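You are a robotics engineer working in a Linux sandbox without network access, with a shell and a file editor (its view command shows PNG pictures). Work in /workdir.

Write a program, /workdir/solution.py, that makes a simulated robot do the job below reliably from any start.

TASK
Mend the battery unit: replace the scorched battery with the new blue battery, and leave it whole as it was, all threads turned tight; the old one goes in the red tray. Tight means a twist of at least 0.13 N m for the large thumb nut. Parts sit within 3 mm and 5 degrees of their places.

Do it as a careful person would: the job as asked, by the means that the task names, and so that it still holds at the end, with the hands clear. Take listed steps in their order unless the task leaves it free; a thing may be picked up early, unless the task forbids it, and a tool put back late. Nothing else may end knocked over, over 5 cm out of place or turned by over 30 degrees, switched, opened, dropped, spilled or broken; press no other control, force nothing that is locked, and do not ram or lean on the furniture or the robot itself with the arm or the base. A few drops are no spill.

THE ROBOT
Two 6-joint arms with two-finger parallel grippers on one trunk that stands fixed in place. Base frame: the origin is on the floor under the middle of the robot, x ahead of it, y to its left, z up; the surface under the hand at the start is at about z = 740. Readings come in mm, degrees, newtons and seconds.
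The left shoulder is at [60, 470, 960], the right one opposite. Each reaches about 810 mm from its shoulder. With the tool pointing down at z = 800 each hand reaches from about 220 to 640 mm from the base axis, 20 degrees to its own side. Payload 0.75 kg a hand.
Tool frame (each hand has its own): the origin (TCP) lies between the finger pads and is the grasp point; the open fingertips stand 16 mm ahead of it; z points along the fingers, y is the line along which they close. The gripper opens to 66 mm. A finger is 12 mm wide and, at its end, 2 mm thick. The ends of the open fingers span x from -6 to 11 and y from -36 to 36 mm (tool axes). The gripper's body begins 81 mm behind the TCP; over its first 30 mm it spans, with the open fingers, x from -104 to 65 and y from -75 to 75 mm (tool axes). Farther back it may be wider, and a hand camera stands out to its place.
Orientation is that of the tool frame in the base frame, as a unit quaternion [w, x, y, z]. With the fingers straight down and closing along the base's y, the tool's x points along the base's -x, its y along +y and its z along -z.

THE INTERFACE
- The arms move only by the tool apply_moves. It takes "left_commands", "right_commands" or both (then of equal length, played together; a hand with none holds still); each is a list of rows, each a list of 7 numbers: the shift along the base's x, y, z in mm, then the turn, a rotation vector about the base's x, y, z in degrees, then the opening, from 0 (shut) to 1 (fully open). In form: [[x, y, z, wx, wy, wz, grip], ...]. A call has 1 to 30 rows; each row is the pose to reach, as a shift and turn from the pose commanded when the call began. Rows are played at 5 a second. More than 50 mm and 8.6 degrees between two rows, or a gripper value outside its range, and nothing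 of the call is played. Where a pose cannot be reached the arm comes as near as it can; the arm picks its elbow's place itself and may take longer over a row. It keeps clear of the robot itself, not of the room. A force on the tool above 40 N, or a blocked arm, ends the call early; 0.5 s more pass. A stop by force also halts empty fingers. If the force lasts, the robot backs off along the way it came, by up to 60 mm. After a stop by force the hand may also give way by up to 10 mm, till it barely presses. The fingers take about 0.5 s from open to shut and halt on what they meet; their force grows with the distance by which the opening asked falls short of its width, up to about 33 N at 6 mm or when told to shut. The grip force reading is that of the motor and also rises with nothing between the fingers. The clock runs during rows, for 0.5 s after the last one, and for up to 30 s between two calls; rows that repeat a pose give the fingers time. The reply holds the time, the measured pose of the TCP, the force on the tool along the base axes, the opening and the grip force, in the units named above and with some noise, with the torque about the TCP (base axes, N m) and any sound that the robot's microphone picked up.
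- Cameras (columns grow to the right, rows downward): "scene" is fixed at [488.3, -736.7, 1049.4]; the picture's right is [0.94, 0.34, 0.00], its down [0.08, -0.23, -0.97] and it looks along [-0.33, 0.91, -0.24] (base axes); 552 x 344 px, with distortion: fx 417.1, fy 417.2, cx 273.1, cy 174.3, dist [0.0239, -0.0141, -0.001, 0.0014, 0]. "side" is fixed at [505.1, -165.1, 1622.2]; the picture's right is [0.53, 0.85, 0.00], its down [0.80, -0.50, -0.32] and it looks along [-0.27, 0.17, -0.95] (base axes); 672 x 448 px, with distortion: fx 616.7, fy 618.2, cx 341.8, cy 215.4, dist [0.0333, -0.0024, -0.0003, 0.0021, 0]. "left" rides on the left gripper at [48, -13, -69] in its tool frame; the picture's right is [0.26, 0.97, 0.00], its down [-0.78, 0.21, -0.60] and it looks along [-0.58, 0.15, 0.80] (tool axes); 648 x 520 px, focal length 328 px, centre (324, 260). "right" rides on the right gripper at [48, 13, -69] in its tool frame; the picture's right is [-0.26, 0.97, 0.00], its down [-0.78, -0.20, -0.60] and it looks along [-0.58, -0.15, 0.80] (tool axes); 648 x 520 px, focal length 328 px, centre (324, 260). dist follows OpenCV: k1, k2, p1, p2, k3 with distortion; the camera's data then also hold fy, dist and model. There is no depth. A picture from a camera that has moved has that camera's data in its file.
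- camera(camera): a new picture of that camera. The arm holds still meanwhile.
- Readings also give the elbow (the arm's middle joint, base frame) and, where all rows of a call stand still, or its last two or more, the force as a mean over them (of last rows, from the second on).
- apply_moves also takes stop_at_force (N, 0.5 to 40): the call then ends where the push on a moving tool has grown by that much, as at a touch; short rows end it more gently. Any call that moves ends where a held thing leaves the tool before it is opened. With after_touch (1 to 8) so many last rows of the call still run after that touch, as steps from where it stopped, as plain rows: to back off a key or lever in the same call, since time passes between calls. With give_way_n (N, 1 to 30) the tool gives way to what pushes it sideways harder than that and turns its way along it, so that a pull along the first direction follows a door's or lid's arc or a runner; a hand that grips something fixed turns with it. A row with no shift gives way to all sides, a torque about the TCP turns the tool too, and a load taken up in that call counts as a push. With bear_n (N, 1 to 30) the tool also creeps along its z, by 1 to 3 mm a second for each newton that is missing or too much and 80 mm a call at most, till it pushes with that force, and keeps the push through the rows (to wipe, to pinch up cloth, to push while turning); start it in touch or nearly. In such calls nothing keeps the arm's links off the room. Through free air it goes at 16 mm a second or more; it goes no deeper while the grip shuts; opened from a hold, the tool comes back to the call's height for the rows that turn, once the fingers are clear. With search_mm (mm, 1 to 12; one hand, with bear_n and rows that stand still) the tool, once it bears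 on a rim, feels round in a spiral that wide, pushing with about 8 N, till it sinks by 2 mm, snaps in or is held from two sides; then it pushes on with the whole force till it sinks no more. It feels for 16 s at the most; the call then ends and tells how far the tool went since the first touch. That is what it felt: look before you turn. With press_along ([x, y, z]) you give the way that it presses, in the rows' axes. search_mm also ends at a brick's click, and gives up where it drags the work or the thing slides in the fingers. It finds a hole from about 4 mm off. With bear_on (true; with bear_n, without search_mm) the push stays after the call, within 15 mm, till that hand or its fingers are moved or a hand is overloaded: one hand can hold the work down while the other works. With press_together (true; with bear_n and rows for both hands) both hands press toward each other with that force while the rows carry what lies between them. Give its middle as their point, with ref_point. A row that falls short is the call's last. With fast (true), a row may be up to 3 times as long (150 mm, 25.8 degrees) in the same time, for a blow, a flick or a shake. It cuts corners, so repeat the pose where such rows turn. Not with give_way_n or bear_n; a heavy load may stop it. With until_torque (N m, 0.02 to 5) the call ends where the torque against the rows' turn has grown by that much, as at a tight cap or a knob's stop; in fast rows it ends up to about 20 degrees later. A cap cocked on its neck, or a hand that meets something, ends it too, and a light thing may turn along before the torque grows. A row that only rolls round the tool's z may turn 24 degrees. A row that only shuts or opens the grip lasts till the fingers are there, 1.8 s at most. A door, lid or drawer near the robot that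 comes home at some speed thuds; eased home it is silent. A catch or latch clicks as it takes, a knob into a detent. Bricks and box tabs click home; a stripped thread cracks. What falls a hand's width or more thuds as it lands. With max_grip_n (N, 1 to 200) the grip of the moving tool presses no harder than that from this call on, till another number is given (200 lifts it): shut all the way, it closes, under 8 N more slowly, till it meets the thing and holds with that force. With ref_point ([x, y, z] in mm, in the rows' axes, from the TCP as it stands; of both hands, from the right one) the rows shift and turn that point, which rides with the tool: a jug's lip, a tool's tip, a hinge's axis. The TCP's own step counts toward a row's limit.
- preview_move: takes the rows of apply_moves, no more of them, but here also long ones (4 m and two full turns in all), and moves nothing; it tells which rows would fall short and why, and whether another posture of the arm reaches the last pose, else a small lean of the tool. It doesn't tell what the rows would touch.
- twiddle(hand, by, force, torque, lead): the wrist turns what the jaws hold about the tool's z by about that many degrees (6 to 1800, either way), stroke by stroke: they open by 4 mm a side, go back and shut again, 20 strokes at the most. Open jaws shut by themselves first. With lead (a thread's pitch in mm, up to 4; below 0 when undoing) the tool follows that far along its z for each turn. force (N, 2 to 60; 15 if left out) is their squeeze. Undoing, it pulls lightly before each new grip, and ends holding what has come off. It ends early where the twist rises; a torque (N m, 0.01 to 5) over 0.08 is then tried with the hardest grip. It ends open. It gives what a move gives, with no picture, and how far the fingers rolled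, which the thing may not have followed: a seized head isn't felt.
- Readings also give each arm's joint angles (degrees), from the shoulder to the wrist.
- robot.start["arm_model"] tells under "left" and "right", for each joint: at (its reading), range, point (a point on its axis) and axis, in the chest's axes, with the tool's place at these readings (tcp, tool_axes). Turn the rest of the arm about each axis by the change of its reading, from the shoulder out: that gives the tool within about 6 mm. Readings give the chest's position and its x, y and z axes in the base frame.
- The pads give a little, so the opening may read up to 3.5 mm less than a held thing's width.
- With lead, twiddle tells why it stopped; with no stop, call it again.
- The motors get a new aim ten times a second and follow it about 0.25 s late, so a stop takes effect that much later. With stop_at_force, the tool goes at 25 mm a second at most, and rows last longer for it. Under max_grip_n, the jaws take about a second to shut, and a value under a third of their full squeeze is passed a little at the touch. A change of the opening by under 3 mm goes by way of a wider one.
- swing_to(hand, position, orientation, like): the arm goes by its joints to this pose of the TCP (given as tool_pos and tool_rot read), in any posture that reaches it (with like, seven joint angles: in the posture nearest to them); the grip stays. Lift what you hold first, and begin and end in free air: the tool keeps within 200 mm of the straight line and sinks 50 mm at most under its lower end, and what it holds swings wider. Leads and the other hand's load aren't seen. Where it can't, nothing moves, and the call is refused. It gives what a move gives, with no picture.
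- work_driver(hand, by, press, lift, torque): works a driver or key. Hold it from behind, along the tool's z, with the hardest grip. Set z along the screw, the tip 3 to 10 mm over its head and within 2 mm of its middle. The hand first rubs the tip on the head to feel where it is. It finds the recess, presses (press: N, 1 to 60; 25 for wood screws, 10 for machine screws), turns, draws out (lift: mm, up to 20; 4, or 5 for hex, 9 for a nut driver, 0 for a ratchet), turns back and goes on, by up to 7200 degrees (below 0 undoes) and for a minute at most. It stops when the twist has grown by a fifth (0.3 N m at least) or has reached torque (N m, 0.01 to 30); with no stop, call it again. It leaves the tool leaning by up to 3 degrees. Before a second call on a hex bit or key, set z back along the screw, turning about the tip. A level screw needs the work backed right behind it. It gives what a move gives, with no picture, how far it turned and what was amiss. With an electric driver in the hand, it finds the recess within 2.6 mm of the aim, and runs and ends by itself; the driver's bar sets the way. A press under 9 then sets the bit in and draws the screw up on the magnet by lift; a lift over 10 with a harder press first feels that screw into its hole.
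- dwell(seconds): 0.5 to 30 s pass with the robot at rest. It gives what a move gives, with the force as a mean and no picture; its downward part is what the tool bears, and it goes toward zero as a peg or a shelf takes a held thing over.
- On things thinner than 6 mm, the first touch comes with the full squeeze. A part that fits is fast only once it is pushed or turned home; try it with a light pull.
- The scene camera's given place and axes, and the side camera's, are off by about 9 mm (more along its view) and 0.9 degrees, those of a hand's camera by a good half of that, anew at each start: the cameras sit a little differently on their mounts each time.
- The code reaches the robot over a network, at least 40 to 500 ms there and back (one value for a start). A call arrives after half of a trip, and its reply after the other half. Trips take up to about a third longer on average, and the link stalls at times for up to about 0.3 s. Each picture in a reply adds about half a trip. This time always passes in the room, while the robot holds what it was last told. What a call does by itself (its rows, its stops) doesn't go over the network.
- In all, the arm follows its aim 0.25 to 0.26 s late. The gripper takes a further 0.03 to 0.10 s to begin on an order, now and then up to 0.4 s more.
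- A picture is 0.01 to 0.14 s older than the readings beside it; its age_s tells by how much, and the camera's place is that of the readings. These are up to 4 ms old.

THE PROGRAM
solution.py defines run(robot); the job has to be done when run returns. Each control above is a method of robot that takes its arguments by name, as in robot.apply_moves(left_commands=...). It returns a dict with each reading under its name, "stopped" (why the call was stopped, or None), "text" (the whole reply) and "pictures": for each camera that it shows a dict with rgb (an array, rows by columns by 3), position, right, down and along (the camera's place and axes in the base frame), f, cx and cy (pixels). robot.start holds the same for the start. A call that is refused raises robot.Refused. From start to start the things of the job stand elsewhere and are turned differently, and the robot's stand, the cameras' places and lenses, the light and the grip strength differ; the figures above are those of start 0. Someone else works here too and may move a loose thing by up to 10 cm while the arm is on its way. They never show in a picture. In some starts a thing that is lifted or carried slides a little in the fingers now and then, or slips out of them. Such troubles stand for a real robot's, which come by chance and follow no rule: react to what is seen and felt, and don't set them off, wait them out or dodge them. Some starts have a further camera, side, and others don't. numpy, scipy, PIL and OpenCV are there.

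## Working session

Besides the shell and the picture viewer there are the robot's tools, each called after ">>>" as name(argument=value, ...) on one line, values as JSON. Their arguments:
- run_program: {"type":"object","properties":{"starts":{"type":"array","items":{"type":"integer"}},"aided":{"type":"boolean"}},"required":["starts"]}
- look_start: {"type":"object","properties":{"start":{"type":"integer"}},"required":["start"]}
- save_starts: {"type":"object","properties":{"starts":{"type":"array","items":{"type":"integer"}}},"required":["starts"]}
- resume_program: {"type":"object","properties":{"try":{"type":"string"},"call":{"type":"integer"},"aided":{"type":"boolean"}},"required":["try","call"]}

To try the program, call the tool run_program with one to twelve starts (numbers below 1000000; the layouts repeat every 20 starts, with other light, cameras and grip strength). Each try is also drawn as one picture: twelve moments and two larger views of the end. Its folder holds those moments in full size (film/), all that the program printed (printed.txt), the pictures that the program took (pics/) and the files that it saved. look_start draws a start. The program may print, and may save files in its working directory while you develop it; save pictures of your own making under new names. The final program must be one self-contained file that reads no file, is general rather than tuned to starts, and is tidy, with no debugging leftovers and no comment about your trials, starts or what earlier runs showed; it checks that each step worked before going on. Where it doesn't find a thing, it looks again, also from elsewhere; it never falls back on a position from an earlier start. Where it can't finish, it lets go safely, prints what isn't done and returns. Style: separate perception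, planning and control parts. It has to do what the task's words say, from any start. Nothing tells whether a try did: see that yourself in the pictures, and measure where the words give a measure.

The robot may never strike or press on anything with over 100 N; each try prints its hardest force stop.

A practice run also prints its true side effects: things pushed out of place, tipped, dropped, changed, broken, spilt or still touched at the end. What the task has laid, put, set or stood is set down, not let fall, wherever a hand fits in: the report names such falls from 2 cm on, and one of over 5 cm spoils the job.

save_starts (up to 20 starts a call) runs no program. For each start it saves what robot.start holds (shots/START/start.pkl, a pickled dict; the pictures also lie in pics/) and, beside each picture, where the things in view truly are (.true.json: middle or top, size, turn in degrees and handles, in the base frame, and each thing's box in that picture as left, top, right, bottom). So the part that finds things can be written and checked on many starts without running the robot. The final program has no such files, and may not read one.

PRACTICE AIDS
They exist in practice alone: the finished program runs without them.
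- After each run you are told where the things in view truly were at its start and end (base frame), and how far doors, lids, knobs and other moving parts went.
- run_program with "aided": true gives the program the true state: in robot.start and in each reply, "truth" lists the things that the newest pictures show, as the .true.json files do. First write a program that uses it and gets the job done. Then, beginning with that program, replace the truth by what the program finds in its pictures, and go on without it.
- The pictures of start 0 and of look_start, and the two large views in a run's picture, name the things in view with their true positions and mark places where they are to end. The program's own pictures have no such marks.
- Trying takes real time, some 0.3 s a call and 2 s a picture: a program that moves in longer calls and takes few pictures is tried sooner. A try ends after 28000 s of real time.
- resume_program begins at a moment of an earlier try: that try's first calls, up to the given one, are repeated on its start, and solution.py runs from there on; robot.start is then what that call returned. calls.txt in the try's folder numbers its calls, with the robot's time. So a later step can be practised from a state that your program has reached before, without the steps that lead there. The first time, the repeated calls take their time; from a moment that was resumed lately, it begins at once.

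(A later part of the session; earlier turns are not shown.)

```bash
cd /workdir && cat src/m_thread.py src/k_arm.py
```

```text
class NutTurner:
    """Turns the thumb nut in strokes of the wrist's last joint, with a look before each new grip."""

    SWEEP = 165.0                  # the joint goes this far to either side
    FREE = THREAD_LENGTH - 0.5     # height above its seat at which the nut rests loose on the stud
    INWARD = 0.6                   # from the pads' edge; a nut held farther off the joint's axis drags the case
    STIFFNESS = 0.17               # N m for each degree by which the joint trails its aim
    FRICTION = 0.07                # N m that the joint itself takes
    SNUG, FAIR, TIGHT = 0.07, 0.17, 0.25

    def __init__(self, hands):
        self.hands, self.scene, self.nut = hands, hands.scene, hands.scene.nut
        self.thread_left = 0.0     # the nut surely has this far to go to its seat
        self.snug = False          # it has been felt to reach its seat

    def _arm(self):
        return max(self.hands.arms, key=lambda arm: arm.spare_reach(hand_pose(self.nut.pose[:3, 3])))

    def _tool(self, arm, roll, height):
        """The tool so high over the nut's middle, with the last joint at this angle."""
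        place = self.nut.pose[:3, 3] + (0, 0, height)
        return hand_pose(place, roll - arm.roll_at(hand_pose(place)))

    def _come_over(self, arm, roll):
        arm.grip = self.hands.planner.grip(self.nut).opening / FULL_GAP
        self.hands.approach(arm, self._tool(arm, 0.9 * roll, 65))
        self.hands.look(arm, self.scene.case)
        self.hands.move(arm, self._tool(arm, 0.9 * roll, 28), stride=12)
        arm.roll(roll - arm.roll_angle)

    def _upright(self, arm, height):
        return hand_pose(self.nut.pose[:3, 3] + (0, 0, height), yaw_of(arm.tool) + 180)

    def _rise(self, arm):
        """How high the nut stands above its seat."""
        rise = self.scene.measure_nut(self.hands.look(arm, self.scene.case))
        note('rise', rise)  #dbg
        if rise is None:
            self.nut.lose()
            raise Trouble("the thumb nut isn't on the stud")
        return rise

    def _grip(self, arm):
        """Take hold of the nut and bear on it lightly; returns how the last joint trails in free air."""
        target = self._upright(arm, 13.3) @ pose((-self.INWARD, 0, 0))
        self.hands.press(arm, target, stride=5)
        arm.settle(target, (1.2, 1, 2, 1.2, 1.2, 5), 4)
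        note('grip', motion(target, arm.tool)[:3])  #dbg
        slack = arm.roll_trail
        arm.set_grip(0, max_grip_n=200)
        if abs(arm.gap - self.hands.planner.grip(self.nut).width) > 4.5:
            raise Trouble("the fingers have missed the thumb nut")
        arm.bear(2)
        return slack

    def _stroke(self, arm, roll):
        """Turn the gripped nut till the last joint is at this angle; returns how far the nut has climbed."""
        start = arm.roll_angle
        stopped = arm.roll(roll - start)
        self.hands.touched = True
        self.hands.check_hold(arm)
        if stopped or arm.gap < 0.6 * self.hands.planner.grip(self.nut).width:
            raise Trouble("the fingers have slid off the thumb nut")
        return THREAD_PITCH * (arm.roll_angle - start) / 360

    def _draw_back(self, arm, roll):
        """Let go, and turn the hand back above the nut."""
        self.hands.open(arm, self.hands.planner.grip(self.nut).opening)
        self.hands.move(arm, self._upright(arm, 26), stride=8, wait=1)
        arm.roll(roll - arm.roll_angle)

    def _comes_off(self, arm):
        """Pull lightly on the gripped nut; tells whether it leaves the unit."""
        before = arm.tool[2, 3]
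        arm.pull(7.0)
        rise = arm.tool[2, 3] - before
        note('pull', rise)  #dbg
        if rise > 3 and rise - self.scene.case_rise(self.hands.picture(arm)) > 2.5:
            return True
        arm.bear(1)
        return False

    def unscrew(self):
        """Ends with the nut in the hand."""
        arm = self._arm()
        self._come_over(arm, -self.SWEEP)
        undone = self._rise(arm)
        for _ in range(14):
            self._grip(arm)
            undone += self._stroke(arm, self.SWEEP)
            over = arm.tool[2, 3] - self.scene.seat(self.nut)[2, 3] - self.FREE
            if undone > THREAD_LENGTH - 0.1 and self._comes_off(arm):
                self.nut.put(level_pose(*arm.tool[:2, 3], arm.tool[2, 3] - over))
                self.nut.attach(arm)
                return self.hands.lift(arm)
            self._draw_back(arm, -self.SWEEP)
            undone = max(undone, self._rise(arm) - 0.3)
        raise Trouble("the thumb nut doesn't come off")

    def start(self, arm):
        """Set the held nut on the stud and give it its first turn."""
        hands, nut = self.hands, self.nut
        entry = STUD_TOP + BENCH - (self.scene.seat(nut)[2, 3] - NUT_HALF_HEIGHT)
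        for aside in hands.ASIDE:
            tool = self.scene.seat(nut) @ inverse(nut.in_hand)
            yaw = self.SWEEP - 8 - arm.roll_at(tool)
            hands.line_up(arm, yaw, entry, aside)
            hands.press(arm, hands.over_seat(nut, yaw, self.FREE - 3.5, aside))
            arm.bear(4)
            note('on stud', self.scene.off_seat(nut, nut.pose)[0])  #dbg
            self._stroke(arm, -self.SWEEP)
            if not self._comes_off(arm):
                self.thread_left, self.snug = THREAD_LENGTH - THREAD_PITCH, False
                nut.put(raised(self.scene.seat(nut), self.thread_left), mounted=True)
                return self._draw_back(arm, self.SWEEP)
            hands.lift(arm)
        raise Trouble("the thumb nut doesn't take the thread")

    def _feel_home(self, arm, slack):
        """Turn on in short steps to the end of the stroke; returns the twist once the nut is tight.
        The twist has to show both in the torque and in how far the last joint trails.  Fingers that
        slip over the flutes for long at a fair twist can give no more.  The nut creeps in the fingers
        during a stroke, so it gets a fresh grip for the last turn."""
        last, best, slipping = 0.0, 0.0, 0.0
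        while arm.roll_angle > 10 - self.SWEEP:
            step = 6.0 if last > self.SNUG or self.snug else 15.0
            if arm.roll(-step, wait=1):
                if best > self.FAIR:
                    return best
                raise Trouble("the wrist was stopped while it turned the thumb nut")
            torque = arm.reading("ft_torque")[2]
            now = min(self.STIFFNESS * (slack - arm.roll_trail) - self.FRICTION, torque)
            note('twist %.0f %.2f' % (arm.roll_angle, now), arm.reading('ft_torque')[2], arm.gap) if now > 0.06 or last > 0.06 else 0  #dbg
            last, best = now, max(best, (now + last) / 2)
            slipping += step * (best > self.FAIR)
            if best > self.TIGHT or now > 1.5 * self.TIGHT or slipping > 60:
                arm.roll(now / self.STIFFNESS)
                return max(best, now)
            if torque > self.FAIR and not self.snug:
                self.snug = True
                if arm.roll_angle < self.SWEEP - 90:
                    break
        return None

    def tighten(self):
        """Run the nut down and turn it tight; returns the twist."""
        arm = self._arm()
        if length(arm.tool[:3, 3] - self.nut.pose[:3, 3]) > 40 or arm.roll_angle < self.SWEEP - 10:
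            self._come_over(arm, self.SWEEP)
        for _ in range(18):
            far = min(self.thread_left, self._rise(arm) - 1.2) > 1.3
            self.thread_left -= THREAD_PITCH
            slack = self._grip(arm)
            if far:
                self._stroke(arm, -self.SWEEP)
            else:
                twist = self._feel_home(arm, slack)
                if twist:
                    self._draw_back(arm, arm.roll_angle)
                    if self._rise(arm) < 2.5:
                        return twist
                    raise Trouble("the thumb nut is stuck above the bar")
            self._draw_back(arm, self.SWEEP)
        raise Trouble("the thumb nut doesn't come tight")


# ======================================================================================
# Control: the arms
# ======================================================================================

class Kinematics:
    """The six moving joints of one arm."""

    def __init__(self, start, side):
        model = start["arm_model"][side]
        chest = pose(start["chest position"], np.array(start["chest axes"], float).T)
        self.moving = [i for i, (low, high) in enumerate(model["range"]) if high > low]
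        self.home = np.array(model["at"], float)[self.moving]
        self.limits = np.array(model["range"], float)[self.moving]
        self.points = carry(chest, np.array(model["point"])[self.moving])
        self.axes = unit(np.array(model["axis"])[self.moving] @ chest[:3, :3].T)
        self.tool = chest @ pose(model["tcp"], Rotation.from_matrix(np.array(model["tool_axes"]).T).as_matrix())
        self.shoulder = self.points[1]
        self.span = length(self.points[2] - self.points[1]) + length(self.points[4] - self.points[2])
        self.hand_length = length(self.tool[:3, 3] - self.points[4])

    def forward(self, joints):
        """The tool's pose, and its motion per degree of each joint."""
        link, axes, points = np.eye(4), [], []
        for axis, point, angle in zip(self.axes, self.points, joints - self.home):
            axes.append(link[:3, :3] @ axis)
            points.append(carry(link, point))
            rotation = turn(axis * angle)
            link = link @ pose(point - rotation @ point, rotation)
        tool = link @ self.tool
        axes = np.array(axes)
        return tool, np.r_[np.radians(np.cross(axes, tool[:3, 3] - points)).T, axes.T]

    def solve(self, tool, joints):
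        """Joint angles near the given ones for the tool's pose, or as near it as they get."""
        scale = np.array([1, 1, 1, 3, 3, 3.0])
        for _ in range(40):
            reached, jacobian = self.forward(joints)
            a = jacobian * scale[:, None]
            step = np.linalg.solve(a.T @ a + 0.02 * np.eye(6), a.T @ (motion(reached, tool) * scale))
            joints = joints + step * min(1.0, 15 / max(np.abs(step).max(), 1e-9))
            joints[2] = max(joints[2], 8.0)
            if np.abs(step).max() < 0.005:
                break
        return joints


class Rig:
    """The link to the robot; keeps the newest readings."""

    def __init__(self, robot):
        self.robot, self.readings = robot, robot.start

    def call(self, control, **arguments):
        reply = getattr(self.robot, control)(**arguments)
        if "left_tool_pos" in reply:
            self.readings = reply
        return reply


class Arm:
    """One arm.  Each joint sags and trails its aim by its friction, so the aim is led by that much."""

    TRAIL = np.array([0.11, 0.88, 0.22, 0.09, 0.09, 0.05])
    SAG = np.array([0.0, -1.5, -0.45, 0.0, 0.0, 0.0])
    SCATTER = np.array([0.08, 0.12, 0.14, 0.08, 0.1, 0.1])
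    MOUNTS = {"left": pose((48.5, -12.5, -67.9), turn((-31.2, -23.95, 72.45))),
              "right": pose((48.5, 12.5, -70.3), turn((-25.75, -33.35, 100.82)))}

    def __init__(self, rig, side):
        self.rig, self.side = rig, side
        self.kinematics = Kinematics(rig.robot.start, side)
        self.mount = self.MOUNTS[side]    # the camera in the tool frame
        self.error = np.zeros(15)         # of the readings, as the Registration has it
        self.sag = self.SAG.copy()
        self.lead = -np.sign(self.SAG) * self.TRAIL
        self.aim = self.joints + self.sag + self.lead
        self.grip = 1.0

    def reading(self, name):
        return self.rig.readings[f"{self.side}_{name}"]

    @property
    def joints(self):
        return np.array(self.reading("joint angles"), float)[self.kinematics.moving]

    @property
    def gap(self):
        return float(self.reading("finger_gap"))

    @property
    def place(self):
        return np.array(self.reading("tool_pos"), float)

    def true_pose(self, joints, place):
        """The tool's pose that goes with these readings."""
        offsets, foot, passing = np.split(self.error, (6, 9))
        forward = self.kinematics.forward
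        return moved(pose(place - forward(joints)[0][:3, 3] + foot) @ forward(joints + offsets)[0], passing)

    @property
    def tool(self):
        return self.true_pose(self.joints, self.place)

    @property
    def roll_sense(self):
        """+1 where the last joint turns the tool anticlockwise, seen from above."""
        return np.sign(self.kinematics.forward(self.joints)[1][5, 5])

    @property
    def roll_angle(self):
        return self.roll_sense * self.joints[5]

    @property
    def roll_trail(self):
        """How far the last joint's aim lies ahead of it, anticlockwise."""
        return self.roll_sense * (self.aim - self.joints)[5]

    def _stretch(self, tools):
        """From the shoulder to the wrist, for any number of tool poses."""
        k = self.kinematics
        return tools[..., :3, 3] - self.error[6:9] - k.hand_length * tools[..., :3, 2] - k.shoulder

    def spare_reach(self, tools):
        """How much farther the arm could stretch."""
        return self.kinematics.span - np.linalg.norm(self._stretch(tools), axis=-1)

    def roll_at(self, tools):
        """About the roll_angle that goes with tool poses that point down."""
        stretch = self._stretch(tools)
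        facing = np.arctan2(-tools[..., 1, 0], -tools[..., 0, 0])
        return wrap(np.degrees(facing - np.arctan2(stretch[..., 1], stretch[..., 0])))

    def within_reach(self, tool, spare=12.0):
        """The pose, drawn level toward the shoulder as far as need be."""
        stretch = self._stretch(tool)
        excess = length(stretch[:2]) - np.sqrt((self.kinematics.span - spare) ** 2 - stretch[2] ** 2)
        return pose((*(-max(excess, 0.0) * unit(stretch[:2])), 0.0)) @ tool

    def _spaced(self, aims):
        """The aims, with more put in wherever a step is longer than a row may be."""
        spaced, forward = [], self.kinematics.forward
        for before, aim in zip([self.aim] + aims, aims):
            step = motion(forward(before)[0], forward(aim)[0])
            turning = 8.0 if np.abs(aim - before)[:5].max() > 0.01 else 23.0
            count = int(max(length(step[:3]) / 46, length(step[3:]) / turning)) + 1
            spaced += list(np.linspace(before, aim, count + 1)[1:])
        return spaced

    def _play(self, aims, **options):
        """Send joint aims as rows; returns why a call was stopped or fell short, or None."""
        slack, aims = self.aim - self.joints - self.lead, self._spaced(aims)
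        for first in range(0, len(aims), 30):
            origin, part = self.kinematics.forward(self.aim)[0], aims[first:first + 30]
            rows = [[*motion(origin, self.kinematics.forward(aim)[0]).tolist(), self.grip] for aim in part]
            reply = self.rig.call("apply_moves", **{f"{self.side}_commands": rows}, **options)
            stopped = reply["stopped"] or next((name for name in reply if "out of reach" in name), None)
            self.aim = part[-1]
            if stopped:
                self.aim, self.lead = self.joints + self.sag, np.zeros(6)
                return stopped
        self.lead = np.clip(self.aim - self.joints - slack, -self.TRAIL, self.TRAIL)
        return None

    def _led(self, path):
        """Aims that make the joints follow the path, and each joint's lead at its end."""
        aims, lead, before = [], self.lead, self.joints
        for joints in path:
            change = joints - before
            going = np.abs(change) > 0.06
            lead = np.where(going, np.sign(change) * self.TRAIL, lead)
            before = np.where(going, joints, before)
            aims.append(before + self.sag + lead)
        return aims, lead

    def posture(self, target):
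        """Joint angles with which the tool truly has the target pose; the wrist keeps its way of bending."""
        k, start = self.kinematics, self.joints + self.error[:6]
        target = moved(k.forward(start)[0], motion(self.tool, target))
        joints = k.solve(target, start)
        if joints[4] < 0:
            joints = k.solve(target, joints * (1, 1, 1, 1, -1, 1) + (0, 0, 0, 180, 0, 180))
        return wrap(joints - self.error[:6])

    def _path(self, targets, stride):
        """Joint angles along straight lines through the targets, slowing down at the end."""
        k, start, path = self.kinematics, self.joints, []
        for target in targets:
            end = self.posture(target)
            first, last = k.forward(start)[0][:3, 3], k.forward(end)[0][:3, 3]
            turning = max(np.abs(end - start)[3:].max(), *(length(k.forward(joints)[1][3:] @ (end - start))
                                                           for joints in (start, end)))
            count = int(max(length(last - first) / stride, turning / 6)) + 1
            finish = (0.5, 0.15, 0.0) if target is targets[-1] else (0.0,)
            for share in np.r_[np.arange(1, count), count - np.array(finish)] / count:
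                between = start + share * (end - start)
                path.append(k.solve(pose(first + share * (last - first), k.forward(between)[0][:3, :3]), between))
            start = end
        return path

    def swing(self, position):
        """Go to a pose in free air by the robot's own means, which makes the commanded pose known."""
        self.rig.call("swing_to", hand=self.side, position=position.tolist(),
                      orientation=[0.0, 0.0, 1.0, 0.0], like=self.reading("joint angles"))
        self.aim = self.kinematics.solve(hand_pose(position), self.joints)
        self.lead = np.clip(self.aim - self.joints - self.sag, -self.TRAIL, self.TRAIL)

    def travel(self, *targets, stride=25.0, wait=3, touching=False):
        """Move in straight lines; returns why the move was stopped, or None."""
        start = self.joints
        aims, lead = self._led(self._path(targets, stride))
        stopped = self._play(aims + aims[-1:] * wait)
        if not stopped:
            went = np.abs(self.joints - start) > 0.4
            self.lead = np.where(went, lead, self.lead)
            if wait >= 3 and not touching:
                self.sag += 0.25 * went * np.clip(self.aim - self.joints - self.lead - self.sag, -1, 1)
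        return stopped

    def _trim(self, miss, tolerance):
        """The change of those joints that are worth moving for this miss."""
        jacobian = self.kinematics.forward(self.joints)[1] / tolerance[:, None]
        miss, best, change = miss / tolerance, np.inf, np.zeros(6)
        for bits in range(1, 64):
            choice = np.flatnonzero([bits >> j & 1 for j in range(6)])
            columns = jacobian[:, choice]
            step = np.linalg.solve(columns.T @ columns + 0.5 * np.eye(len(choice)), columns.T @ miss)
            cost = (np.sum((miss - columns @ step) ** 2) + 0.5 * step @ step
                    + np.sum((columns * self.SCATTER[choice]) ** 2))
            if cost < best:
                best, change = cost, np.zeros(6)
                change[choice] = step
        return change

    def settle(self, target, tolerance, tries=8):
        """Close in on the target in steps that fall a little short."""
        tolerance = np.array(tolerance, float)
        for _ in range(tries):
            miss = motion(self.tool, target)
            if np.abs(miss / tolerance).max() < 1:
                return True
            start, change = self.joints, self._trim(miss, tolerance)
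            way = np.sign(change)
            pulling = way * np.maximum(self.lead * way, 0.8 * self.TRAIL) + 0.7 * change
            resting = np.clip(self.lead, -0.7 * self.TRAIL, 0.7 * self.TRAIL)
            self._play([self.aim - self.lead + np.where(way != 0, pulling, resting)] * 5)
            self.lead = np.where((self.joints - start) * way > 0.15, way * self.TRAIL, self.lead)
        return np.abs(motion(self.tool, target) / tolerance).max() < 1

    def set_grip(self, opening, **options):
        self.grip = float(np.clip(opening, 0.0, 1.0))
        return self._play([self.aim], **options)

    def roll(self, angle, stride=22.0, wait=1, **options):
        """Turn the last joint alone, anticlockwise seen from above."""
        count = int(abs(angle) / stride) + 1
        step = np.eye(6)[5] * self.roll_sense * angle / count
        return self._play([self.aim + step * min(n + 1, count) for n in range(count + wait)], **options)

    def _bearing(self, shift):
        """The aim with which the tool would rest this far from where it is held now."""
        k = self.kinematics
        return k.solve(pose(shift) @ k.forward(self.joints)[0], self.joints) + self.sag

    def bear(self, depth):
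        """Let the arm go slack but for a downward push, as if it were to sink so deep."""
        return self._play([self._bearing((0, 0, -depth))] * 3)

    def pull(self, height):
        """Pull straight up with the big joints alone, so that a thing that stays isn't dragged aside."""
        lifting = self.kinematics.forward(self.joints)[1][2] * (0, 1, 1, 0, 0, 0)
        change = height * lifting / (lifting @ lifting) + np.sign(lifting) * self.TRAIL
        return self._play([self.joints + self.sag + share * change for share in (0.5, 0.75, 1, 1, 1)])
```

>>> run_program(starts=[22,23,25,26,27,28], aided=true)

```text
start 22: the program ran to its end; ended at 655 s after 341 calls; force stops 0; side effects: none; picture: runs/048_start22/film.png
truly, at the start (base frame, mm): blue battery middle [415.0, 44.0, 763.0], turned -90.0 degrees; blue battery middle [325.0, 168.0, 749.0], turned 113.0 degrees; yellow clamp bar middle [415.0, 10.0, 778.0], turned -90.0 degrees; large thumb nut middle [415.0, 10.0, 789.0], turned -90.0 degrees; scorched battery middle [415.0, -24.0, 763.0], turned -90.0 degrees; red tray top [398.0, -155.0, 744.0], turned -83.0 degrees; red tray middle [398.0, -155.0, 753.0], turned -83.0 degrees; battery unit case middle [415.0, 10.0, 765.0], turned -90.0 degrees; insulating tape middle [545.0, 90.0, 749.0], turned -90.0 degrees; red plug middle [451.0, -360.0, 746.0], turned -90.0 degrees; parts bin middle [640.0, -50.0, 802.0], turned -90.0 degrees; red lead middle [365.0, -410.0, 743.0]; pencil middle [635.0, -195.0, 744.0], turned 8.0 degrees; steel parts dish middle [620.0, 200.0, 761.0], turned -90.0 degrees; tester's TEST key middle [574.0, 357.0, 764.0], slid to -0.0 (shut 0.0, open 2.0); cell tester's contact clip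 middle [565.0, 383.0, 770.0], turned to -0.0 degrees (shut 0.0, open 100.0)
truly, at the end (base frame, mm): blue battery middle [415.0, 45.0, 763.0], turned -90.0 degrees; blue battery middle [415.0, -23.0, 763.0], turned 90.0 degrees; yellow clamp bar middle [415.0, 10.0, 778.0], turned -90.0 degrees; large thumb nut middle [415.0, 11.0, 789.0], turned -30.0 degrees; scorched battery middle [398.0, -155.0, 753.0], turned -98.0 degrees; red tray top [398.0, -155.0, 744.0], turned -83.0 degrees; red lead middle [365.0, -410.0, 743.0]; red plug middle [451.0, -360.0, 746.0], turned -90.0 degrees; red plug middle [451.0, -460.0, 746.0], turned -90.0 degrees; red tray middle [398.0, -155.0, 753.0], turned -83.0 degrees; white plug middle [451.0, -512.0, 746.0], turned -90.0 degrees; cell tester's contact clip middle [565.0, 383.0, 770.0], turned to -0.0 degrees (shut 0.0, open 100.0); tester's TEST key middle [574.0, 357.0, 764.0], slid to -0.0 (shut 0.0, open 2.0); yellow plug middle [453.0, -564.0, 746.0], turned -90.0 degrees; cell tester middle [595.0, 380.0, 754.0], turned -96.0 degrees; small circuit board middle [550.0, 520.0, 744.0], turned -83.0 degrees
truly, parts that move: tester's TEST key slides from 0 (shut) to 2 (open) mm: -0 at the start, -0 to -0 on the way, -0 at the end; cell tester's contact clip turns from 0 (shut) to 100 (open) degrees: -0 at the start, -0 to -0 on the way, -0 at the end
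Trying to put in the new battery: the new battery has been moved.
The thumb nut is tight at about 0.31 N m.
The battery unit is mended.

start 23: the program ran to its end; ended at 598 s after 339 calls; force stops 0; side effects: none; picture: runs/048_start23/film.png
truly, at the start (base frame, mm): blue battery middle [365.0, -6.0, 763.0], turned -90.0 degrees; blue battery middle [390.0, 198.0, 749.0], turned 107.0 degrees; yellow clamp bar middle [365.0, -40.0, 778.0], turned -90.0 degrees; large thumb nut middle [365.0, -40.0, 789.0], turned -90.0 degrees; scorched battery middle [365.0, -74.0, 763.0], turned -90.0 degrees; red tray top [330.0, -222.0, 744.0], turned -96.0 degrees; battery unit case middle [365.0, -40.0, 765.0], turned -90.0 degrees; insulating tape middle [495.0, 40.0, 749.0], turned -90.0 degrees; red tray middle [330.0, -222.0, 753.0], turned -96.0 degrees; steel parts dish middle [570.0, 150.0, 761.0], turned -90.0 degrees; tester's TEST key middle [525.0, 307.0, 764.0], slid to -0.0 (shut 0.0, open 2.0); cell tester's contact clip middle [515.0, 333.0, 770.0], turned to -0.0 degrees (shut 0.0, open 100.0); parts bin middle [590.0, -100.0, 802.0], turned -90.0 degrees; cell tester middle [545.0, 330.0, 754.0], turned -96.0 degrees; red plug middle [401.0, -410.0, 746.0], turned -90.0 degrees; used adapter board middle [645.0, -85.0, 748.0], turned -104.0 degrees
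truly, at the end (base frame, mm): blue battery middle [366.0, -5.0, 763.0], turned -91.0 degrees; blue battery middle [366.0, -74.0, 763.0], turned 90.0 degrees; yellow clamp bar middle [366.0, -39.0, 778.0], turned -91.0 degrees; large thumb nut middle [365.0, -39.0, 789.0], turned 1.0 degrees; scorched battery middle [332.0, -222.0, 753.0], turned -97.0 degrees; red tray top [330.0, -222.0, 744.0], turned -97.0 degrees; red tray middle [330.0, -222.0, 753.0], turned -97.0 degrees; red plug middle [401.0, -410.0, 746.0], turned -90.0 degrees; red lead middle [315.0, -460.0, 743.0]; cell tester's contact clip middle [515.0, 333.0, 770.0], turned to -0.0 degrees (shut 0.0, open 100.0); tester's TEST key middle [525.0, 307.0, 764.0], slid to -0.0 (shut 0.0, open 2.0); red plug middle [401.0, -510.0, 746.0], turned -90.0 degrees; cell tester middle [545.0, 330.0, 754.0], turned -96.0 degrees; small circuit board middle [500.0, 470.0, 744.0], turned -83.0 degrees; white plug middle [400.0, -562.0, 746.0], turned -90.0 degrees; pencil middle [585.0, -245.0, 744.0], turned 8.0 degrees
truly, parts that move: tester's TEST key slides from 0 (shut) to 2 (open) mm: -0 at the start, -0 to -0 on the way, -0 at the end; cell tester's contact clip turns from 0 (shut) to 100 (open) degrees: -0 at the start, -0 to -0 on the way, -0 at the end
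Trying to put in the new battery: the new battery has been moved.
The thumb nut is tight at about 0.38 N m.
The battery unit is mended.

start 25: the program ran to its end; ended at 785 s after 432 calls; force stops 0; side effects: none; picture: runs/048_start25/film.png
truly, at the start (base frame, mm): blue battery middle [315.0, 44.0, 763.0], turned -90.0 degrees; blue battery middle [306.0, 151.0, 749.0], turned 166.0 degrees; yellow clamp bar middle [315.0, 10.0, 778.0], turned -90.0 degrees; large thumb nut middle [315.0, 10.0, 789.0], turned -90.0 degrees; scorched battery middle [315.0, -24.0, 763.0], turned -90.0 degrees; red tray top [301.0, -187.0, 744.0], turned -92.0 degrees; red tray middle [301.0, -187.0, 753.0], turned -92.0 degrees; pencil middle [535.0, -195.0, 744.0], turned 8.0 degrees; parts bin middle [540.0, -50.0, 802.0], turned -90.0 degrees; red plug middle [351.0, -360.0, 746.0], turned -90.0 degrees; battery unit case middle [315.0, 10.0, 765.0], turned -90.0 degrees; insulating tape middle [445.0, 90.0, 749.0], turned -90.0 degrees; used adapter board middle [595.0, -35.0, 748.0], turned -104.0 degrees; red lead middle [265.0, -410.0, 743.0]; used adapter board middle [628.0, -70.0, 748.0], turned -82.0 degrees; steel parts dish middle [520.0, 200.0, 761.0], turned -90.0 degrees
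truly, at the end (base frame, mm): blue battery middle [315.0, 46.0, 763.0], turned -93.0 degrees; blue battery middle [312.0, -21.0, 763.0], turned 88.0 degrees; yellow clamp bar middle [314.0, 12.0, 778.0], turned -93.0 degrees; large thumb nut middle [314.0, 12.0, 789.0], turned -50.0 degrees; scorched battery middle [303.0, -186.0, 753.0], turned -93.0 degrees; red tray top [301.0, -187.0, 744.0], turned -92.0 degrees; red plug middle [351.0, -360.0, 746.0], turned -90.0 degrees; red lead middle [265.0, -410.0, 743.0]; cell tester's contact clip middle [465.0, 383.0, 770.0], turned to -0.0 degrees (shut 0.0, open 100.0); red plug middle [351.0, -460.0, 746.0], turned -90.0 degrees; red tray middle [301.0, -187.0, 753.0], turned -92.0 degrees; white plug middle [350.0, -512.0, 746.0], turned -90.0 degrees; cell tester middle [495.0, 380.0, 754.0], turned -96.0 degrees; yellow plug middle [352.0, -564.0, 746.0], turned -90.0 degrees; rechargeable cell middle [488.0, 475.0, 742.0], turned -66.0 degrees; steel parts dish middle [520.0, 200.0, 761.0], turned -90.0 degrees
truly, parts that move: cell tester's contact clip turns from 0 (shut) to 100 (open) degrees: -0 at the start, -0 to -0 on the way, -0 at the end; tester's TEST key slides from 0 (shut) to 2 (open) mm: -0 at the start, -0 to -0 on the way, -0 at the end
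Trying to take off the clamp bar: the clamp bar has slipped out of the fingers.
Trying to take off the clamp bar: the clamp bar has slipped out of the fingers.
The thumb nut is tight at about 0.46 N m.
The battery unit is mended.

start 26: the program ran to its end; ended at 671 s after 368 calls; force stops 0; side effects: none; picture: runs/048_start26/film.png
truly, at the start (base frame, mm): blue battery middle [365.0, -56.0, 763.0], turned -90.0 degrees; blue battery middle [443.0, 124.0, 749.0], turned -147.0 degrees; yellow clamp bar middle [365.0, -90.0, 778.0], turned -90.0 degrees; large thumb nut middle [365.0, -90.0, 789.0], turned -90.0 degrees; scorched battery middle [365.0, -124.0, 763.0], turned -90.0 degrees; red tray top [284.0, -294.0, 744.0], turned -88.0 degrees; red tray middle [284.0, -294.0, 753.0], turned -88.0 degrees; battery unit case middle [365.0, -90.0, 765.0], turned -90.0 degrees; parts bin middle [590.0, -150.0, 802.0], turned -90.0 degrees; pencil middle [585.0, -295.0, 744.0], turned 8.0 degrees; red plug middle [401.0, -460.0, 746.0], turned -90.0 degrees; insulating tape middle [495.0, -10.0, 749.0], turned -90.0 degrees; used adapter board middle [645.0, -135.0, 748.0], turned -104.0 degrees; red lead middle [315.0, -510.0, 743.0]; used adapter board middle [678.0, -170.0, 748.0], turned -82.0 degrees; red plug middle [401.0, -560.0, 746.0], turned -90.0 degrees
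truly, at the end (base frame, mm): blue battery middle [367.0, -56.0, 763.0], turned -94.0 degrees; blue battery middle [363.0, -124.0, 763.0], turned -94.0 degrees; yellow clamp bar middle [364.0, -90.0, 778.0], turned -94.0 degrees; large thumb nut middle [364.0, -90.0, 789.0], turned -52.0 degrees; scorched battery middle [285.0, -293.0, 753.0], turned -102.0 degrees; red tray top [284.0, -294.0, 744.0], turned -88.0 degrees; red tray middle [284.0, -294.0, 753.0], turned -88.0 degrees; red plug middle [401.0, -460.0, 746.0], turned -90.0 degrees; red lead middle [315.0, -510.0, 743.0]; battery unit case middle [364.0, -90.0, 765.0], turned -94.0 degrees; cell tester middle [545.0, 280.0, 754.0], turned -96.0 degrees; red plug middle [401.0, -560.0, 746.0], turned -90.0 degrees; pencil middle [585.0, -295.0, 744.0], turned 8.0 degrees; white plug middle [400.0, -612.0, 746.0], turned -90.0 degrees; parts bin middle [591.0, -150.0, 802.0], turned -90.0 degrees; yellow plug middle [402.0, -664.0, 746.0], turned -90.0 degrees
truly, parts that move: cell tester's contact clip turns from 0 (shut) to 100 (open) degrees: -0 at the start, -0 to -0 on the way, -0 at the end; tester's TEST key slides from 0 (shut) to 2 (open) mm: -0 at the start, -0 to -0 on the way, -0 at the end; cell charger's contact clip turns from 0 (shut) to 100 (open) degrees: -0 at the start, -0 to -0 on the way, -0 at the end
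Trying to put in the new battery: the new battery isn't where it was.
The thumb nut is tight at about 0.31 N m.
The battery unit is mended.

start 27: the program ran to its end; ended at 691 s after 378 calls; force stops 0; side effects: none; picture: runs/048_start27/film.png
truly, at the start (base frame, mm): blue battery middle [365.0, -56.0, 763.0], turned -90.0 degrees; blue battery middle [395.0, 75.0, 749.0], turned -10.0 degrees; yellow clamp bar middle [365.0, -90.0, 778.0], turned -90.0 degrees; large thumb nut middle [365.0, -90.0, 789.0], turned -90.0 degrees; scorched battery middle [365.0, -124.0, 763.0], turned -90.0 degrees; red tray top [305.0, -258.0, 744.0], turned -115.0 degrees; red tray middle [305.0, -258.0, 753.0], turned -115.0 degrees; red plug middle [401.0, -460.0, 746.0], turned -90.0 degrees; battery unit case middle [365.0, -90.0, 765.0], turned -90.0 degrees; red lead middle [315.0, -510.0, 743.0]; insulating tape middle [495.0, -10.0, 749.0], turned -90.0 degrees; pencil middle [585.0, -295.0, 744.0], turned 8.0 degrees; parts bin middle [590.0, -150.0, 802.0], turned -90.0 degrees; red plug middle [401.0, -560.0, 746.0], turned -90.0 degrees; steel parts dish middle [570.0, 100.0, 761.0], turned -90.0 degrees; tester's TEST key middle [524.0, 257.0, 764.0], slid to -0.0 (shut 0.0, open 2.0)
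truly, at the end (base frame, mm): blue battery middle [365.0, -58.0, 763.0], turned -90.0 degrees; blue battery middle [365.0, -126.0, 763.0], turned 90.0 degrees; yellow clamp bar middle [365.0, -92.0, 778.0], turned -90.0 degrees; large thumb nut middle [365.0, -92.0, 789.0], turned 91.0 degrees; scorched battery middle [306.0, -257.0, 753.0], turned -116.0 degrees; red tray top [305.0, -258.0, 744.0], turned -115.0 degrees; red tray middle [305.0, -258.0, 753.0], turned -115.0 degrees; red plug middle [401.0, -460.0, 746.0], turned -90.0 degrees; red lead middle [315.0, -510.0, 743.0]; cell tester's contact clip middle [515.0, 283.0, 770.0], turned to -0.0 degrees (shut 0.0, open 100.0); small circuit board middle [500.0, 420.0, 744.0], turned -83.0 degrees; red plug middle [401.0, -560.0, 746.0], turned -90.0 degrees; cell tester middle [545.0, 280.0, 754.0], turned -96.0 degrees; battery unit case middle [365.0, -92.0, 765.0], turned -90.0 degrees; pencil middle [585.0, -295.0, 744.0], turned 8.0 degrees; white plug middle [401.0, -612.0, 746.0], turned -90.0 degrees
truly, parts that move: tester's TEST key slides from 0 (shut) to 2 (open) mm: -0 at the start, -0 to -0 on the way, -0 at the end; cell tester's contact clip turns from 0 (shut) to 100 (open) degrees: -0 at the start, -0 to -0 on the way, -0 at the end; cell charger's contact clip turns from 0 (shut) to 100 (open) degrees: -0 at the start, -0 to -0 on the way, -0 at the end
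Trying to put on the clamp bar: the clamp bar has slipped out of the fingers.
The thumb nut is tight at about 0.26 N m.
The battery unit is mended.

start 28: the program ran to its end; ended at 677 s after 358 calls; force stops 0; side effects: none; picture: runs/048_start28/film.png
truly, at the start (base frame, mm): blue battery middle [365.0, -6.0, 763.0], turned -90.0 degrees; blue battery middle [335.0, 160.0, 749.0], turned -28.0 degrees; yellow clamp bar middle [365.0, -40.0, 778.0], turned -90.0 degrees; large thumb nut middle [365.0, -40.0, 789.0], turned -90.0 degrees; scorched battery middle [365.0, -74.0, 763.0], turned -90.0 degrees; red tray top [331.0, -219.0, 744.0], turned -76.0 degrees; red tray middle [331.0, -219.0, 753.0], turned -76.0 degrees; battery unit case middle [365.0, -40.0, 765.0], turned -90.0 degrees; insulating tape middle [495.0, 40.0, 749.0], turned -90.0 degrees; parts bin middle [590.0, -100.0, 802.0], turned -90.0 degrees; red plug middle [401.0, -410.0, 746.0], turned -90.0 degrees; pencil middle [585.0, -245.0, 744.0], turned 8.0 degrees; red lead middle [315.0, -460.0, 743.0]
truly, at the end (base frame, mm): blue battery middle [364.0, -7.0, 763.0], turned -90.0 degrees; blue battery middle [363.0, -74.0, 763.0], turned 89.0 degrees; yellow clamp bar middle [363.0, -41.0, 778.0], turned -90.0 degrees; large thumb nut middle [363.0, -40.0, 789.0], turned 166.0 degrees; scorched battery middle [332.0, -219.0, 753.0], turned -106.0 degrees; red tray top [331.0, -218.0, 744.0], turned -76.0 degrees; red tray middle [331.0, -218.0, 753.0], turned -76.0 degrees; red plug middle [401.0, -410.0, 746.0], turned -90.0 degrees; red lead middle [315.0, -460.0, 743.0]; red plug middle [401.0, -510.0, 746.0], turned -90.0 degrees; white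 plug middle [400.0, -562.0, 746.0], turned -90.0 degrees; battery unit case middle [363.0, -40.0, 765.0], turned -90.0 degrees; pencil middle [585.0, -245.0, 744.0], turned 8.0 degrees; yellow plug middle [402.0, -614.0, 746.0], turned -90.0 degrees; steel parts dish middle [570.0, 150.0, 761.0], turned -90.0 degrees; insulating tape middle [495.0, 40.0, 749.0], turned -90.0 degrees
truly, parts that move: tester's TEST key slides from 0 (shut) to 2 (open) mm: -0 at the start, -0 to -0 on the way, -0 at the end; cell tester's contact clip turns from 0 (shut) to 100 (open) degrees: -0 at the start, -0 to -0 on the way, -0 at the end
The thumb nut is tight at about 0.32 N m.
The battery unit is mended.
```

```bash
cd /workdir && cat src/b_shapes.py src/e_models.py; ls runs/048_start22 runs/048_start22/pics | head -60
```

```text
# ======================================================================================
# What the parts and the hands measure
# ======================================================================================

BENCH = 740.0

# The case's frame lies on the bench under the stud, y along the bar.
CASE_HALF = np.array([50.05, 76.15, 11.8])
CASE_ROUNDING = 1.6
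DECK = 23.6
CASE_SCREW = np.array([44.0, 70.0, 24.5])
POCKET_Y = 34.0
POCKET_HALF = np.array([34.8, 19.3])
POCKET_FLOOR = 14.0
STUD_TOP, STUD_RADIUS = 50.0, 3.0
PIN_Y, PIN_TOP, PIN_RADIUS = 66.0, 41.0, 2.0

# The frames of the loose parts lie in their middles.
BATTERY_HALF = np.array([34.0, 18.5, 9.5])
BATTERY_ROUNDING = 6.1
LABEL_HALF = np.array([25.2, 11.1])
BAR_HALF = np.array([14.0, 74.0, 5.0])
BAR_HOLE, BAR_END_HOLE = 3.5, 2.85
NUT_RADIUS, NUT_RIM, NUT_HALF_HEIGHT, NUT_HOLE = 12.0, 11.7, 6.0, 3.0
COLLAR_RADIUS, COLLAR_TOP = 6.2, -2.0    # under the nut's fluted head
THREAD_PITCH, THREAD_LENGTH = 0.8, 5.0
TRAY_HALF = np.array([62.5, 52.5, 13.0])
TRAY_WALL = 4.0

# A finger's tip in the tool frame, and how the finger widens behind it, per mm.
TIP_Z, TIP_X, TIP_THICKNESS = 16.0, (-1.17, 8.56), 2.17
FLARE_X, FLARE_INNER, FLARE_OUTER = (-0.36, 0.205), 0.1, 0.432
FULL_GAP = 66.0

# The lowest corners of the hand's camera and body in the tool frame, and the robot's own platform.
HAND_CORNERS = np.array([(80, -25, -55), (80, 25, -55), (50, 0, -55), (55, -60, -81), (55, 60, -81),
                         (0, -75, -81), (0, 75, -81), (-60, -60, -81), (-60, 60, -81),
                         (-104, -30, -81), (-104, 30, -81), (-75, 0, -81)], float)
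PLATFORM_FRONT, PLATFORM_TOP = 170.0, 835.0


# ======================================================================================
# Perception: models of the parts and of the fingers
# ======================================================================================

def finger_corner(side, gap, back, near, outer):
    """A corner of a finger's cross-section, so far back from its tip."""
    y = gap / 2 + (TIP_THICKNESS + FLARE_OUTER * back if outer else FLARE_INNER * back)
    return np.array([TIP_X[near] + FLARE_X[near] * back, side * y, TIP_Z - back])


def finger_outline(gap):
    parts = []
    for side in (-1, 1):
        corner = lambda back, near, outer: finger_corner(side, gap, back, near, outer)
        parts += [line_outline(corner(2, 1, 1), corner(32, 1, 1), (1, 0.2 * side, 0), "dark"),
                  line_outline(corner(2, 0, 0), corner(50, 0, 0), (-1, -side, 0), "dark"),
                  line_outline(corner(0, 0, 0) + (1, 0, 0), corner(0, 1, 0) - (1, 0, 0),
                               (0, -side, 0.3), "dark", spacing=1.0)]
    return Outline.joined(parts)


def knuckle_corners(side, gap):
    return np.array([(x, side * (gap / 2 + y), z) for y in (3, 24)
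                     for x, z in ((15, -22), (28, -42), (33, -62), (-20, -22), (-23, -42), (-25, -62))])


def finger_solids(gap):
    solids = []
    for side in (-1, 1):
        blade = [finger_corner(side, gap, back, near, outer)
                 for back in (0, 60) for near in (0, 1) for outer in (0, 1)]
        solids += [Solid.hull(blade), Solid.hull(knuckle_corners(side, gap))]
    return solids


def case_outline(eye):
    middle = np.array([0, 0, DECK - CASE_HALF[2]])
    parts = [box_outline(eye - middle, CASE_HALF, CASE_ROUNDING, "dark", foot_trust=0.0).placed(pose(middle))]
    for side in (-1, 1):
        parts.append(rectangle_outline(np.array([0, side * POCKET_Y, DECK]), POCKET_HALF, "dark", 0.3))
    return Outline.joined(parts)


def battery_outline(eye, tone):
    parts = [box_outline(eye, BATTERY_HALF, BATTERY_ROUNDING, tone, foot_trust=0.3)]
    if eye[2] > BATTERY_HALF[2]:
        parts.append(rectangle_outline(np.array([0, 0, BATTERY_HALF[2]]), LABEL_HALF, "light"))
    return Outline.joined(parts)


def bar_outline(eye):
    parts = [box_outline(eye, BAR_HALF, 0.0, "yellow", foot_trust=0.7)]
    top = BAR_HALF[2] * np.sign(eye[2])
    for y, radius in ((-PIN_Y, BAR_END_HOLE), (0, BAR_HOLE), (PIN_Y, BAR_END_HOLE)):
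        parts.append(ring_outline(np.array([0, y, top]), radius, -np.array(TONES["yellow"]), count=10))
    return Outline.joined(parts)


def tray_outline(eye):
    return box_outline(eye, TRAY_HALF, 1.0, "red", foot_trust=0.3)


def nut_outline(eye):
    """The face of the nut's head."""
    top = np.array([0, 0, NUT_HALF_HEIGHT])
    return Outline.joined([ring_outline(top, NUT_RIM, "metal", count=48), ring_outline(top, NUT_HOLE, "metal")])


def nut_marks(eye):
    """What tells how the nut lies: its contour, its flutes, its dark hole, and the collar's near edge,
    which counts against it where the plain face should be.  Each kind of mark shares a weight."""
    way, end = unit(eye), np.sign(eye[2])
    head = Solid.disc(NUT_RIM - 1.2, COLLAR_TOP + 1.2, NUT_HALF_HEIGHT)
    collar = Solid.disc(COLLAR_RADIUS - 1.2, -NUT_HALF_HEIGHT, COLLAR_TOP)
    contour = [in_sight(cylinder_outline(eye, NUT_RIM, COLLAR_TOP, NUT_HALF_HEIGHT, "metal"), eye, [collar])]
    marks = []
    if way[2] > -0.8:
        contour.append(in_sight(cylinder_outline(eye, COLLAR_RADIUS, -NUT_HALF_HEIGHT, COLLAR_TOP, "metal"), eye, [head]))
    if abs(way[2]) < 0.8:
        side = Outline.joined(ring_outline((0, 0, z), NUT_RIM, "metal", count=36) for z in (0, 2, 4))
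        side = side[side.out @ way > 0.35]
        marks.append((Outline(side.points, (0, 0, 1), side.along, "metal"), 0.7 * ramp(abs(way[2]), 0.9, 0.3)))
    if abs(way[2]) > 0.3:
        edge = Outline.joined(ring_outline((0, 0, end * z), COLLAR_RADIUS, "metal", count=36) for z in (6, 4.7))
        weight = 0.4 * ramp(abs(way[2]), 0.2, 0.8)
        marks += [(ring_outline((0, 0, end * NUT_HALF_HEIGHT), NUT_HOLE - 0.2, "dark"), weight),
                  (edge[edge.out @ unit(way * (1, 1, 0)) > 0.5], -end * weight)]
    return Outline.joined(mark.placed(np.eye(4), weight / max(len(mark), 1))
                          for mark, weight in [(Outline.joined(contour), 1.0)] + marks)


def calibrate_mount(view, mount, gap):
    """The camera's place on the hand, from the outline of the open fingers."""
    outline = finger_outline(gap)
    seen = outline.placed(inverse(mount))
    normals = image_normals(view, seen)[1]
    across, deep = np.arange(-10, 10.1, 1.0), np.arange(-18, 18.1, 1.5)
    shifts = np.stack(np.meshgrid(across, across, deep), -1).reshape(-1, 3)
    pixels = view.project(seen.points - shifts[:, None])
    image = cv2.GaussianBlur(np.log(view.rgb.max(2) + 0.1), (0, 0), 1.5)
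    contrast = view.sample(pixels + 3 * normals, image) - view.sample(pixels - 3 * normals, image)
    best = shifts[(np.clip(contrast, 0, 0.8) * view.contains(pixels)).mean(1).argmax()]
    mount = mount @ pose(best)
    fit = align(view, mount, outline.placed, mount, np.diag(np.square([4, 4, 6, 0.35, 0.35, 0.35])), (6, 4, 3, 2))
    return mount @ inverse(nudged(np.eye(4), fit.step)), fit


# Seen from above, a part is a set of bands: each has, or lacks, a colour between two distances
# from the part's contour (below 0 is inside).  What it stands in the way with is a set of blocks.
Band = namedtuple("Band", "colour sign inner outer")
Block = namedtuple("Block", "centre half top")


UPRIGHT, ON_SIDE, UPSIDE_DOWN = 0, 90, 180    # how far a part has rolled over


class Part:
    """A thing of the job.  Its frame has z upward; one that has toppled lies rolled about its hinge
    in that frame.  While a hand holds it, its pose follows that hand."""

    def __init__(self, name, size, outline, solid, bands, blocks=None, rounding=0.0, hinge=(0, 1, 0), ways=()):
        self.name, self.bands, self.rounding = name, bands, rounding
        self._size, self._outline, self._solid, self._blocks = np.array(size, float), outline, solid, blocks
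        self.hinge, self.ways = np.array(hinge, float), [(UPRIGHT, 0), *ways]    # each way to lie has a yaw
        self.lying = UPRIGHT
        self.rest = None         # where it was seen last
        self.known = False       # it is believed to be there still
        self.mounted = False     # it is a part of the unit
        self.perched = False     # it lies on other parts, at a height and slant that must be seen
        self.holder, self.in_hand = None, None
        self.sits_well = False   # it was last seen about square in the fingers

    @property
    def body(self):
        return pose(rotation=turn(self.lying * self.hinge))

    @property
    def half(self):
        return np.abs(self.body[:3, :3]) @ self._size

    @property
    def solid(self):
        return self._solid.placed(self.body)

    @property
    def blocks(self):
        return self._blocks or [Block((0, 0), self.half[:2], self.half[2])]

    def outline(self, eye):
        return self._outline(carry(inverse(self.body), eye)).placed(self.body)

    @property
    def pose(self):
        return self.rest if self.holder is None else self.holder.tool @ self.in_hand

    def put(self, p, mounted=False, perched=False):
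        self.rest, self.known, self.mounted, self.perched, self.holder = p, True, mounted, perched, None

    def attach(self, arm):
        self.in_hand = inverse(arm.tool) @ self.pose
        self.in_hand[1, 3] = 0.0
        self.holder, self.mounted, self.perched = arm, False, False

    def lose(self):
        self.rest, self.known, self.mounted, self.holder = self.pose, False, False, None


def case_part():
    body = Solid.box(CASE_HALF).placed(pose((0, 0, DECK - CASE_HALF[2])))
    blocks = [Block((0, 0), CASE_HALF[:2], DECK), Block((0, 0), np.full(2, STUD_RADIUS), STUD_TOP)]
    blocks += [Block((0, y), np.full(2, PIN_RADIUS), PIN_TOP) for y in (-PIN_Y, PIN_Y)]
    return Part("case", CASE_HALF, case_outline, body, [Band("dark", 1, -99, -3), Band("dark", -1, 10, 18)], blocks)


def battery_part(name, colour):
    ball = unit([(x, y, z) for x in (-1, 0, 1) for y in (-1, 0, 1) for z in (-1, 0, 1) if x or y or z])
    solid = Solid(ball, np.abs(ball) @ (BATTERY_HALF - BATTERY_ROUNDING) + BATTERY_ROUNDING)
    bands = [Band(colour, 1, -7, -1), Band("labelled" if colour == "blue" else colour, 1, -99, -9),
             Band(colour, -1, 7, 14)]
    return Part(name, BATTERY_HALF, lambda eye: battery_outline(eye, colour), solid, bands, rounding=BATTERY_ROUNDING,
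                hinge=(1, 0, 0), ways=[(UPSIDE_DOWN, 0), (ON_SIDE, 0), (ON_SIDE, 180)])


def bar_part():
    return Part("clamp bar", BAR_HALF, bar_outline, Solid.box(BAR_HALF),
                [Band("yellow", 1, -99, -1), Band("yellow", -1, 5, 12)], ways=[(ON_SIDE, 0)])


def nut_part():
    bands = [Band("edge", 1, -1.5, 1), Band("edge", 1, -10, -8), Band("edge", -1, 6, 10)]
    return Part("thumb nut", (NUT_RADIUS, NUT_RADIUS, NUT_HALF_HEIGHT), nut_outline,
                Solid.disc(NUT_RADIUS, -NUT_HALF_HEIGHT, NUT_HALF_HEIGHT), bands, rounding=NUT_RADIUS)


def tray_part():
    (x, y, z), wall = TRAY_HALF, TRAY_WALL / 2
    floor = Solid.box((x, y, wall)).placed(pose((0, 0, wall - z)))
    blocks = [Block((0, 0), TRAY_HALF[:2], TRAY_WALL - z)]
    for sign in (-1, 1):
        blocks += [Block((sign * (x - wall), 0), np.array([wall, y]), z),
                   Block((0, sign * (y - wall)), np.array([x, wall]), z)]
    return Part("red tray", TRAY_HALF, tray_outline, floor, [Band("red", 1, -99, -3), Band("red", -1, 10, 20)], blocks)
runs/048_start22:
calls.txt
film
film.png
log.pkl
notes.txt
pics
printed.txt
snap_109.pkl
snap_130.pkl
snap_155.pkl
snap_17.pkl
snap_179.pkl
snap_210.pkl
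snap_235.pkl
snap_90.pkl
solution.py

runs/048_start22/pics:
000_left.json
000_left.png
000_right.json
000_right.png
000_scene.json
000_scene.png
000_side.json
000_side.png
006_left.json
006_left.png
008_left.json
008_left.png
011_left.json
011_left.png
016_right.json
016_right.png
018_right.json
018_right.png
021_right.json
021_right.png
027_left.json
027_left.png
031_left.json
031_left.png
042_left.json
042_left.png
053_left.json
053_left.png
064_left.json
064_left.png
074_left.json
074_left.png
085_left.json
085_left.png
094_left.json
094_left.png
102_left.json
102_left.png
104_left.json
104_left.png
106_left.json
```

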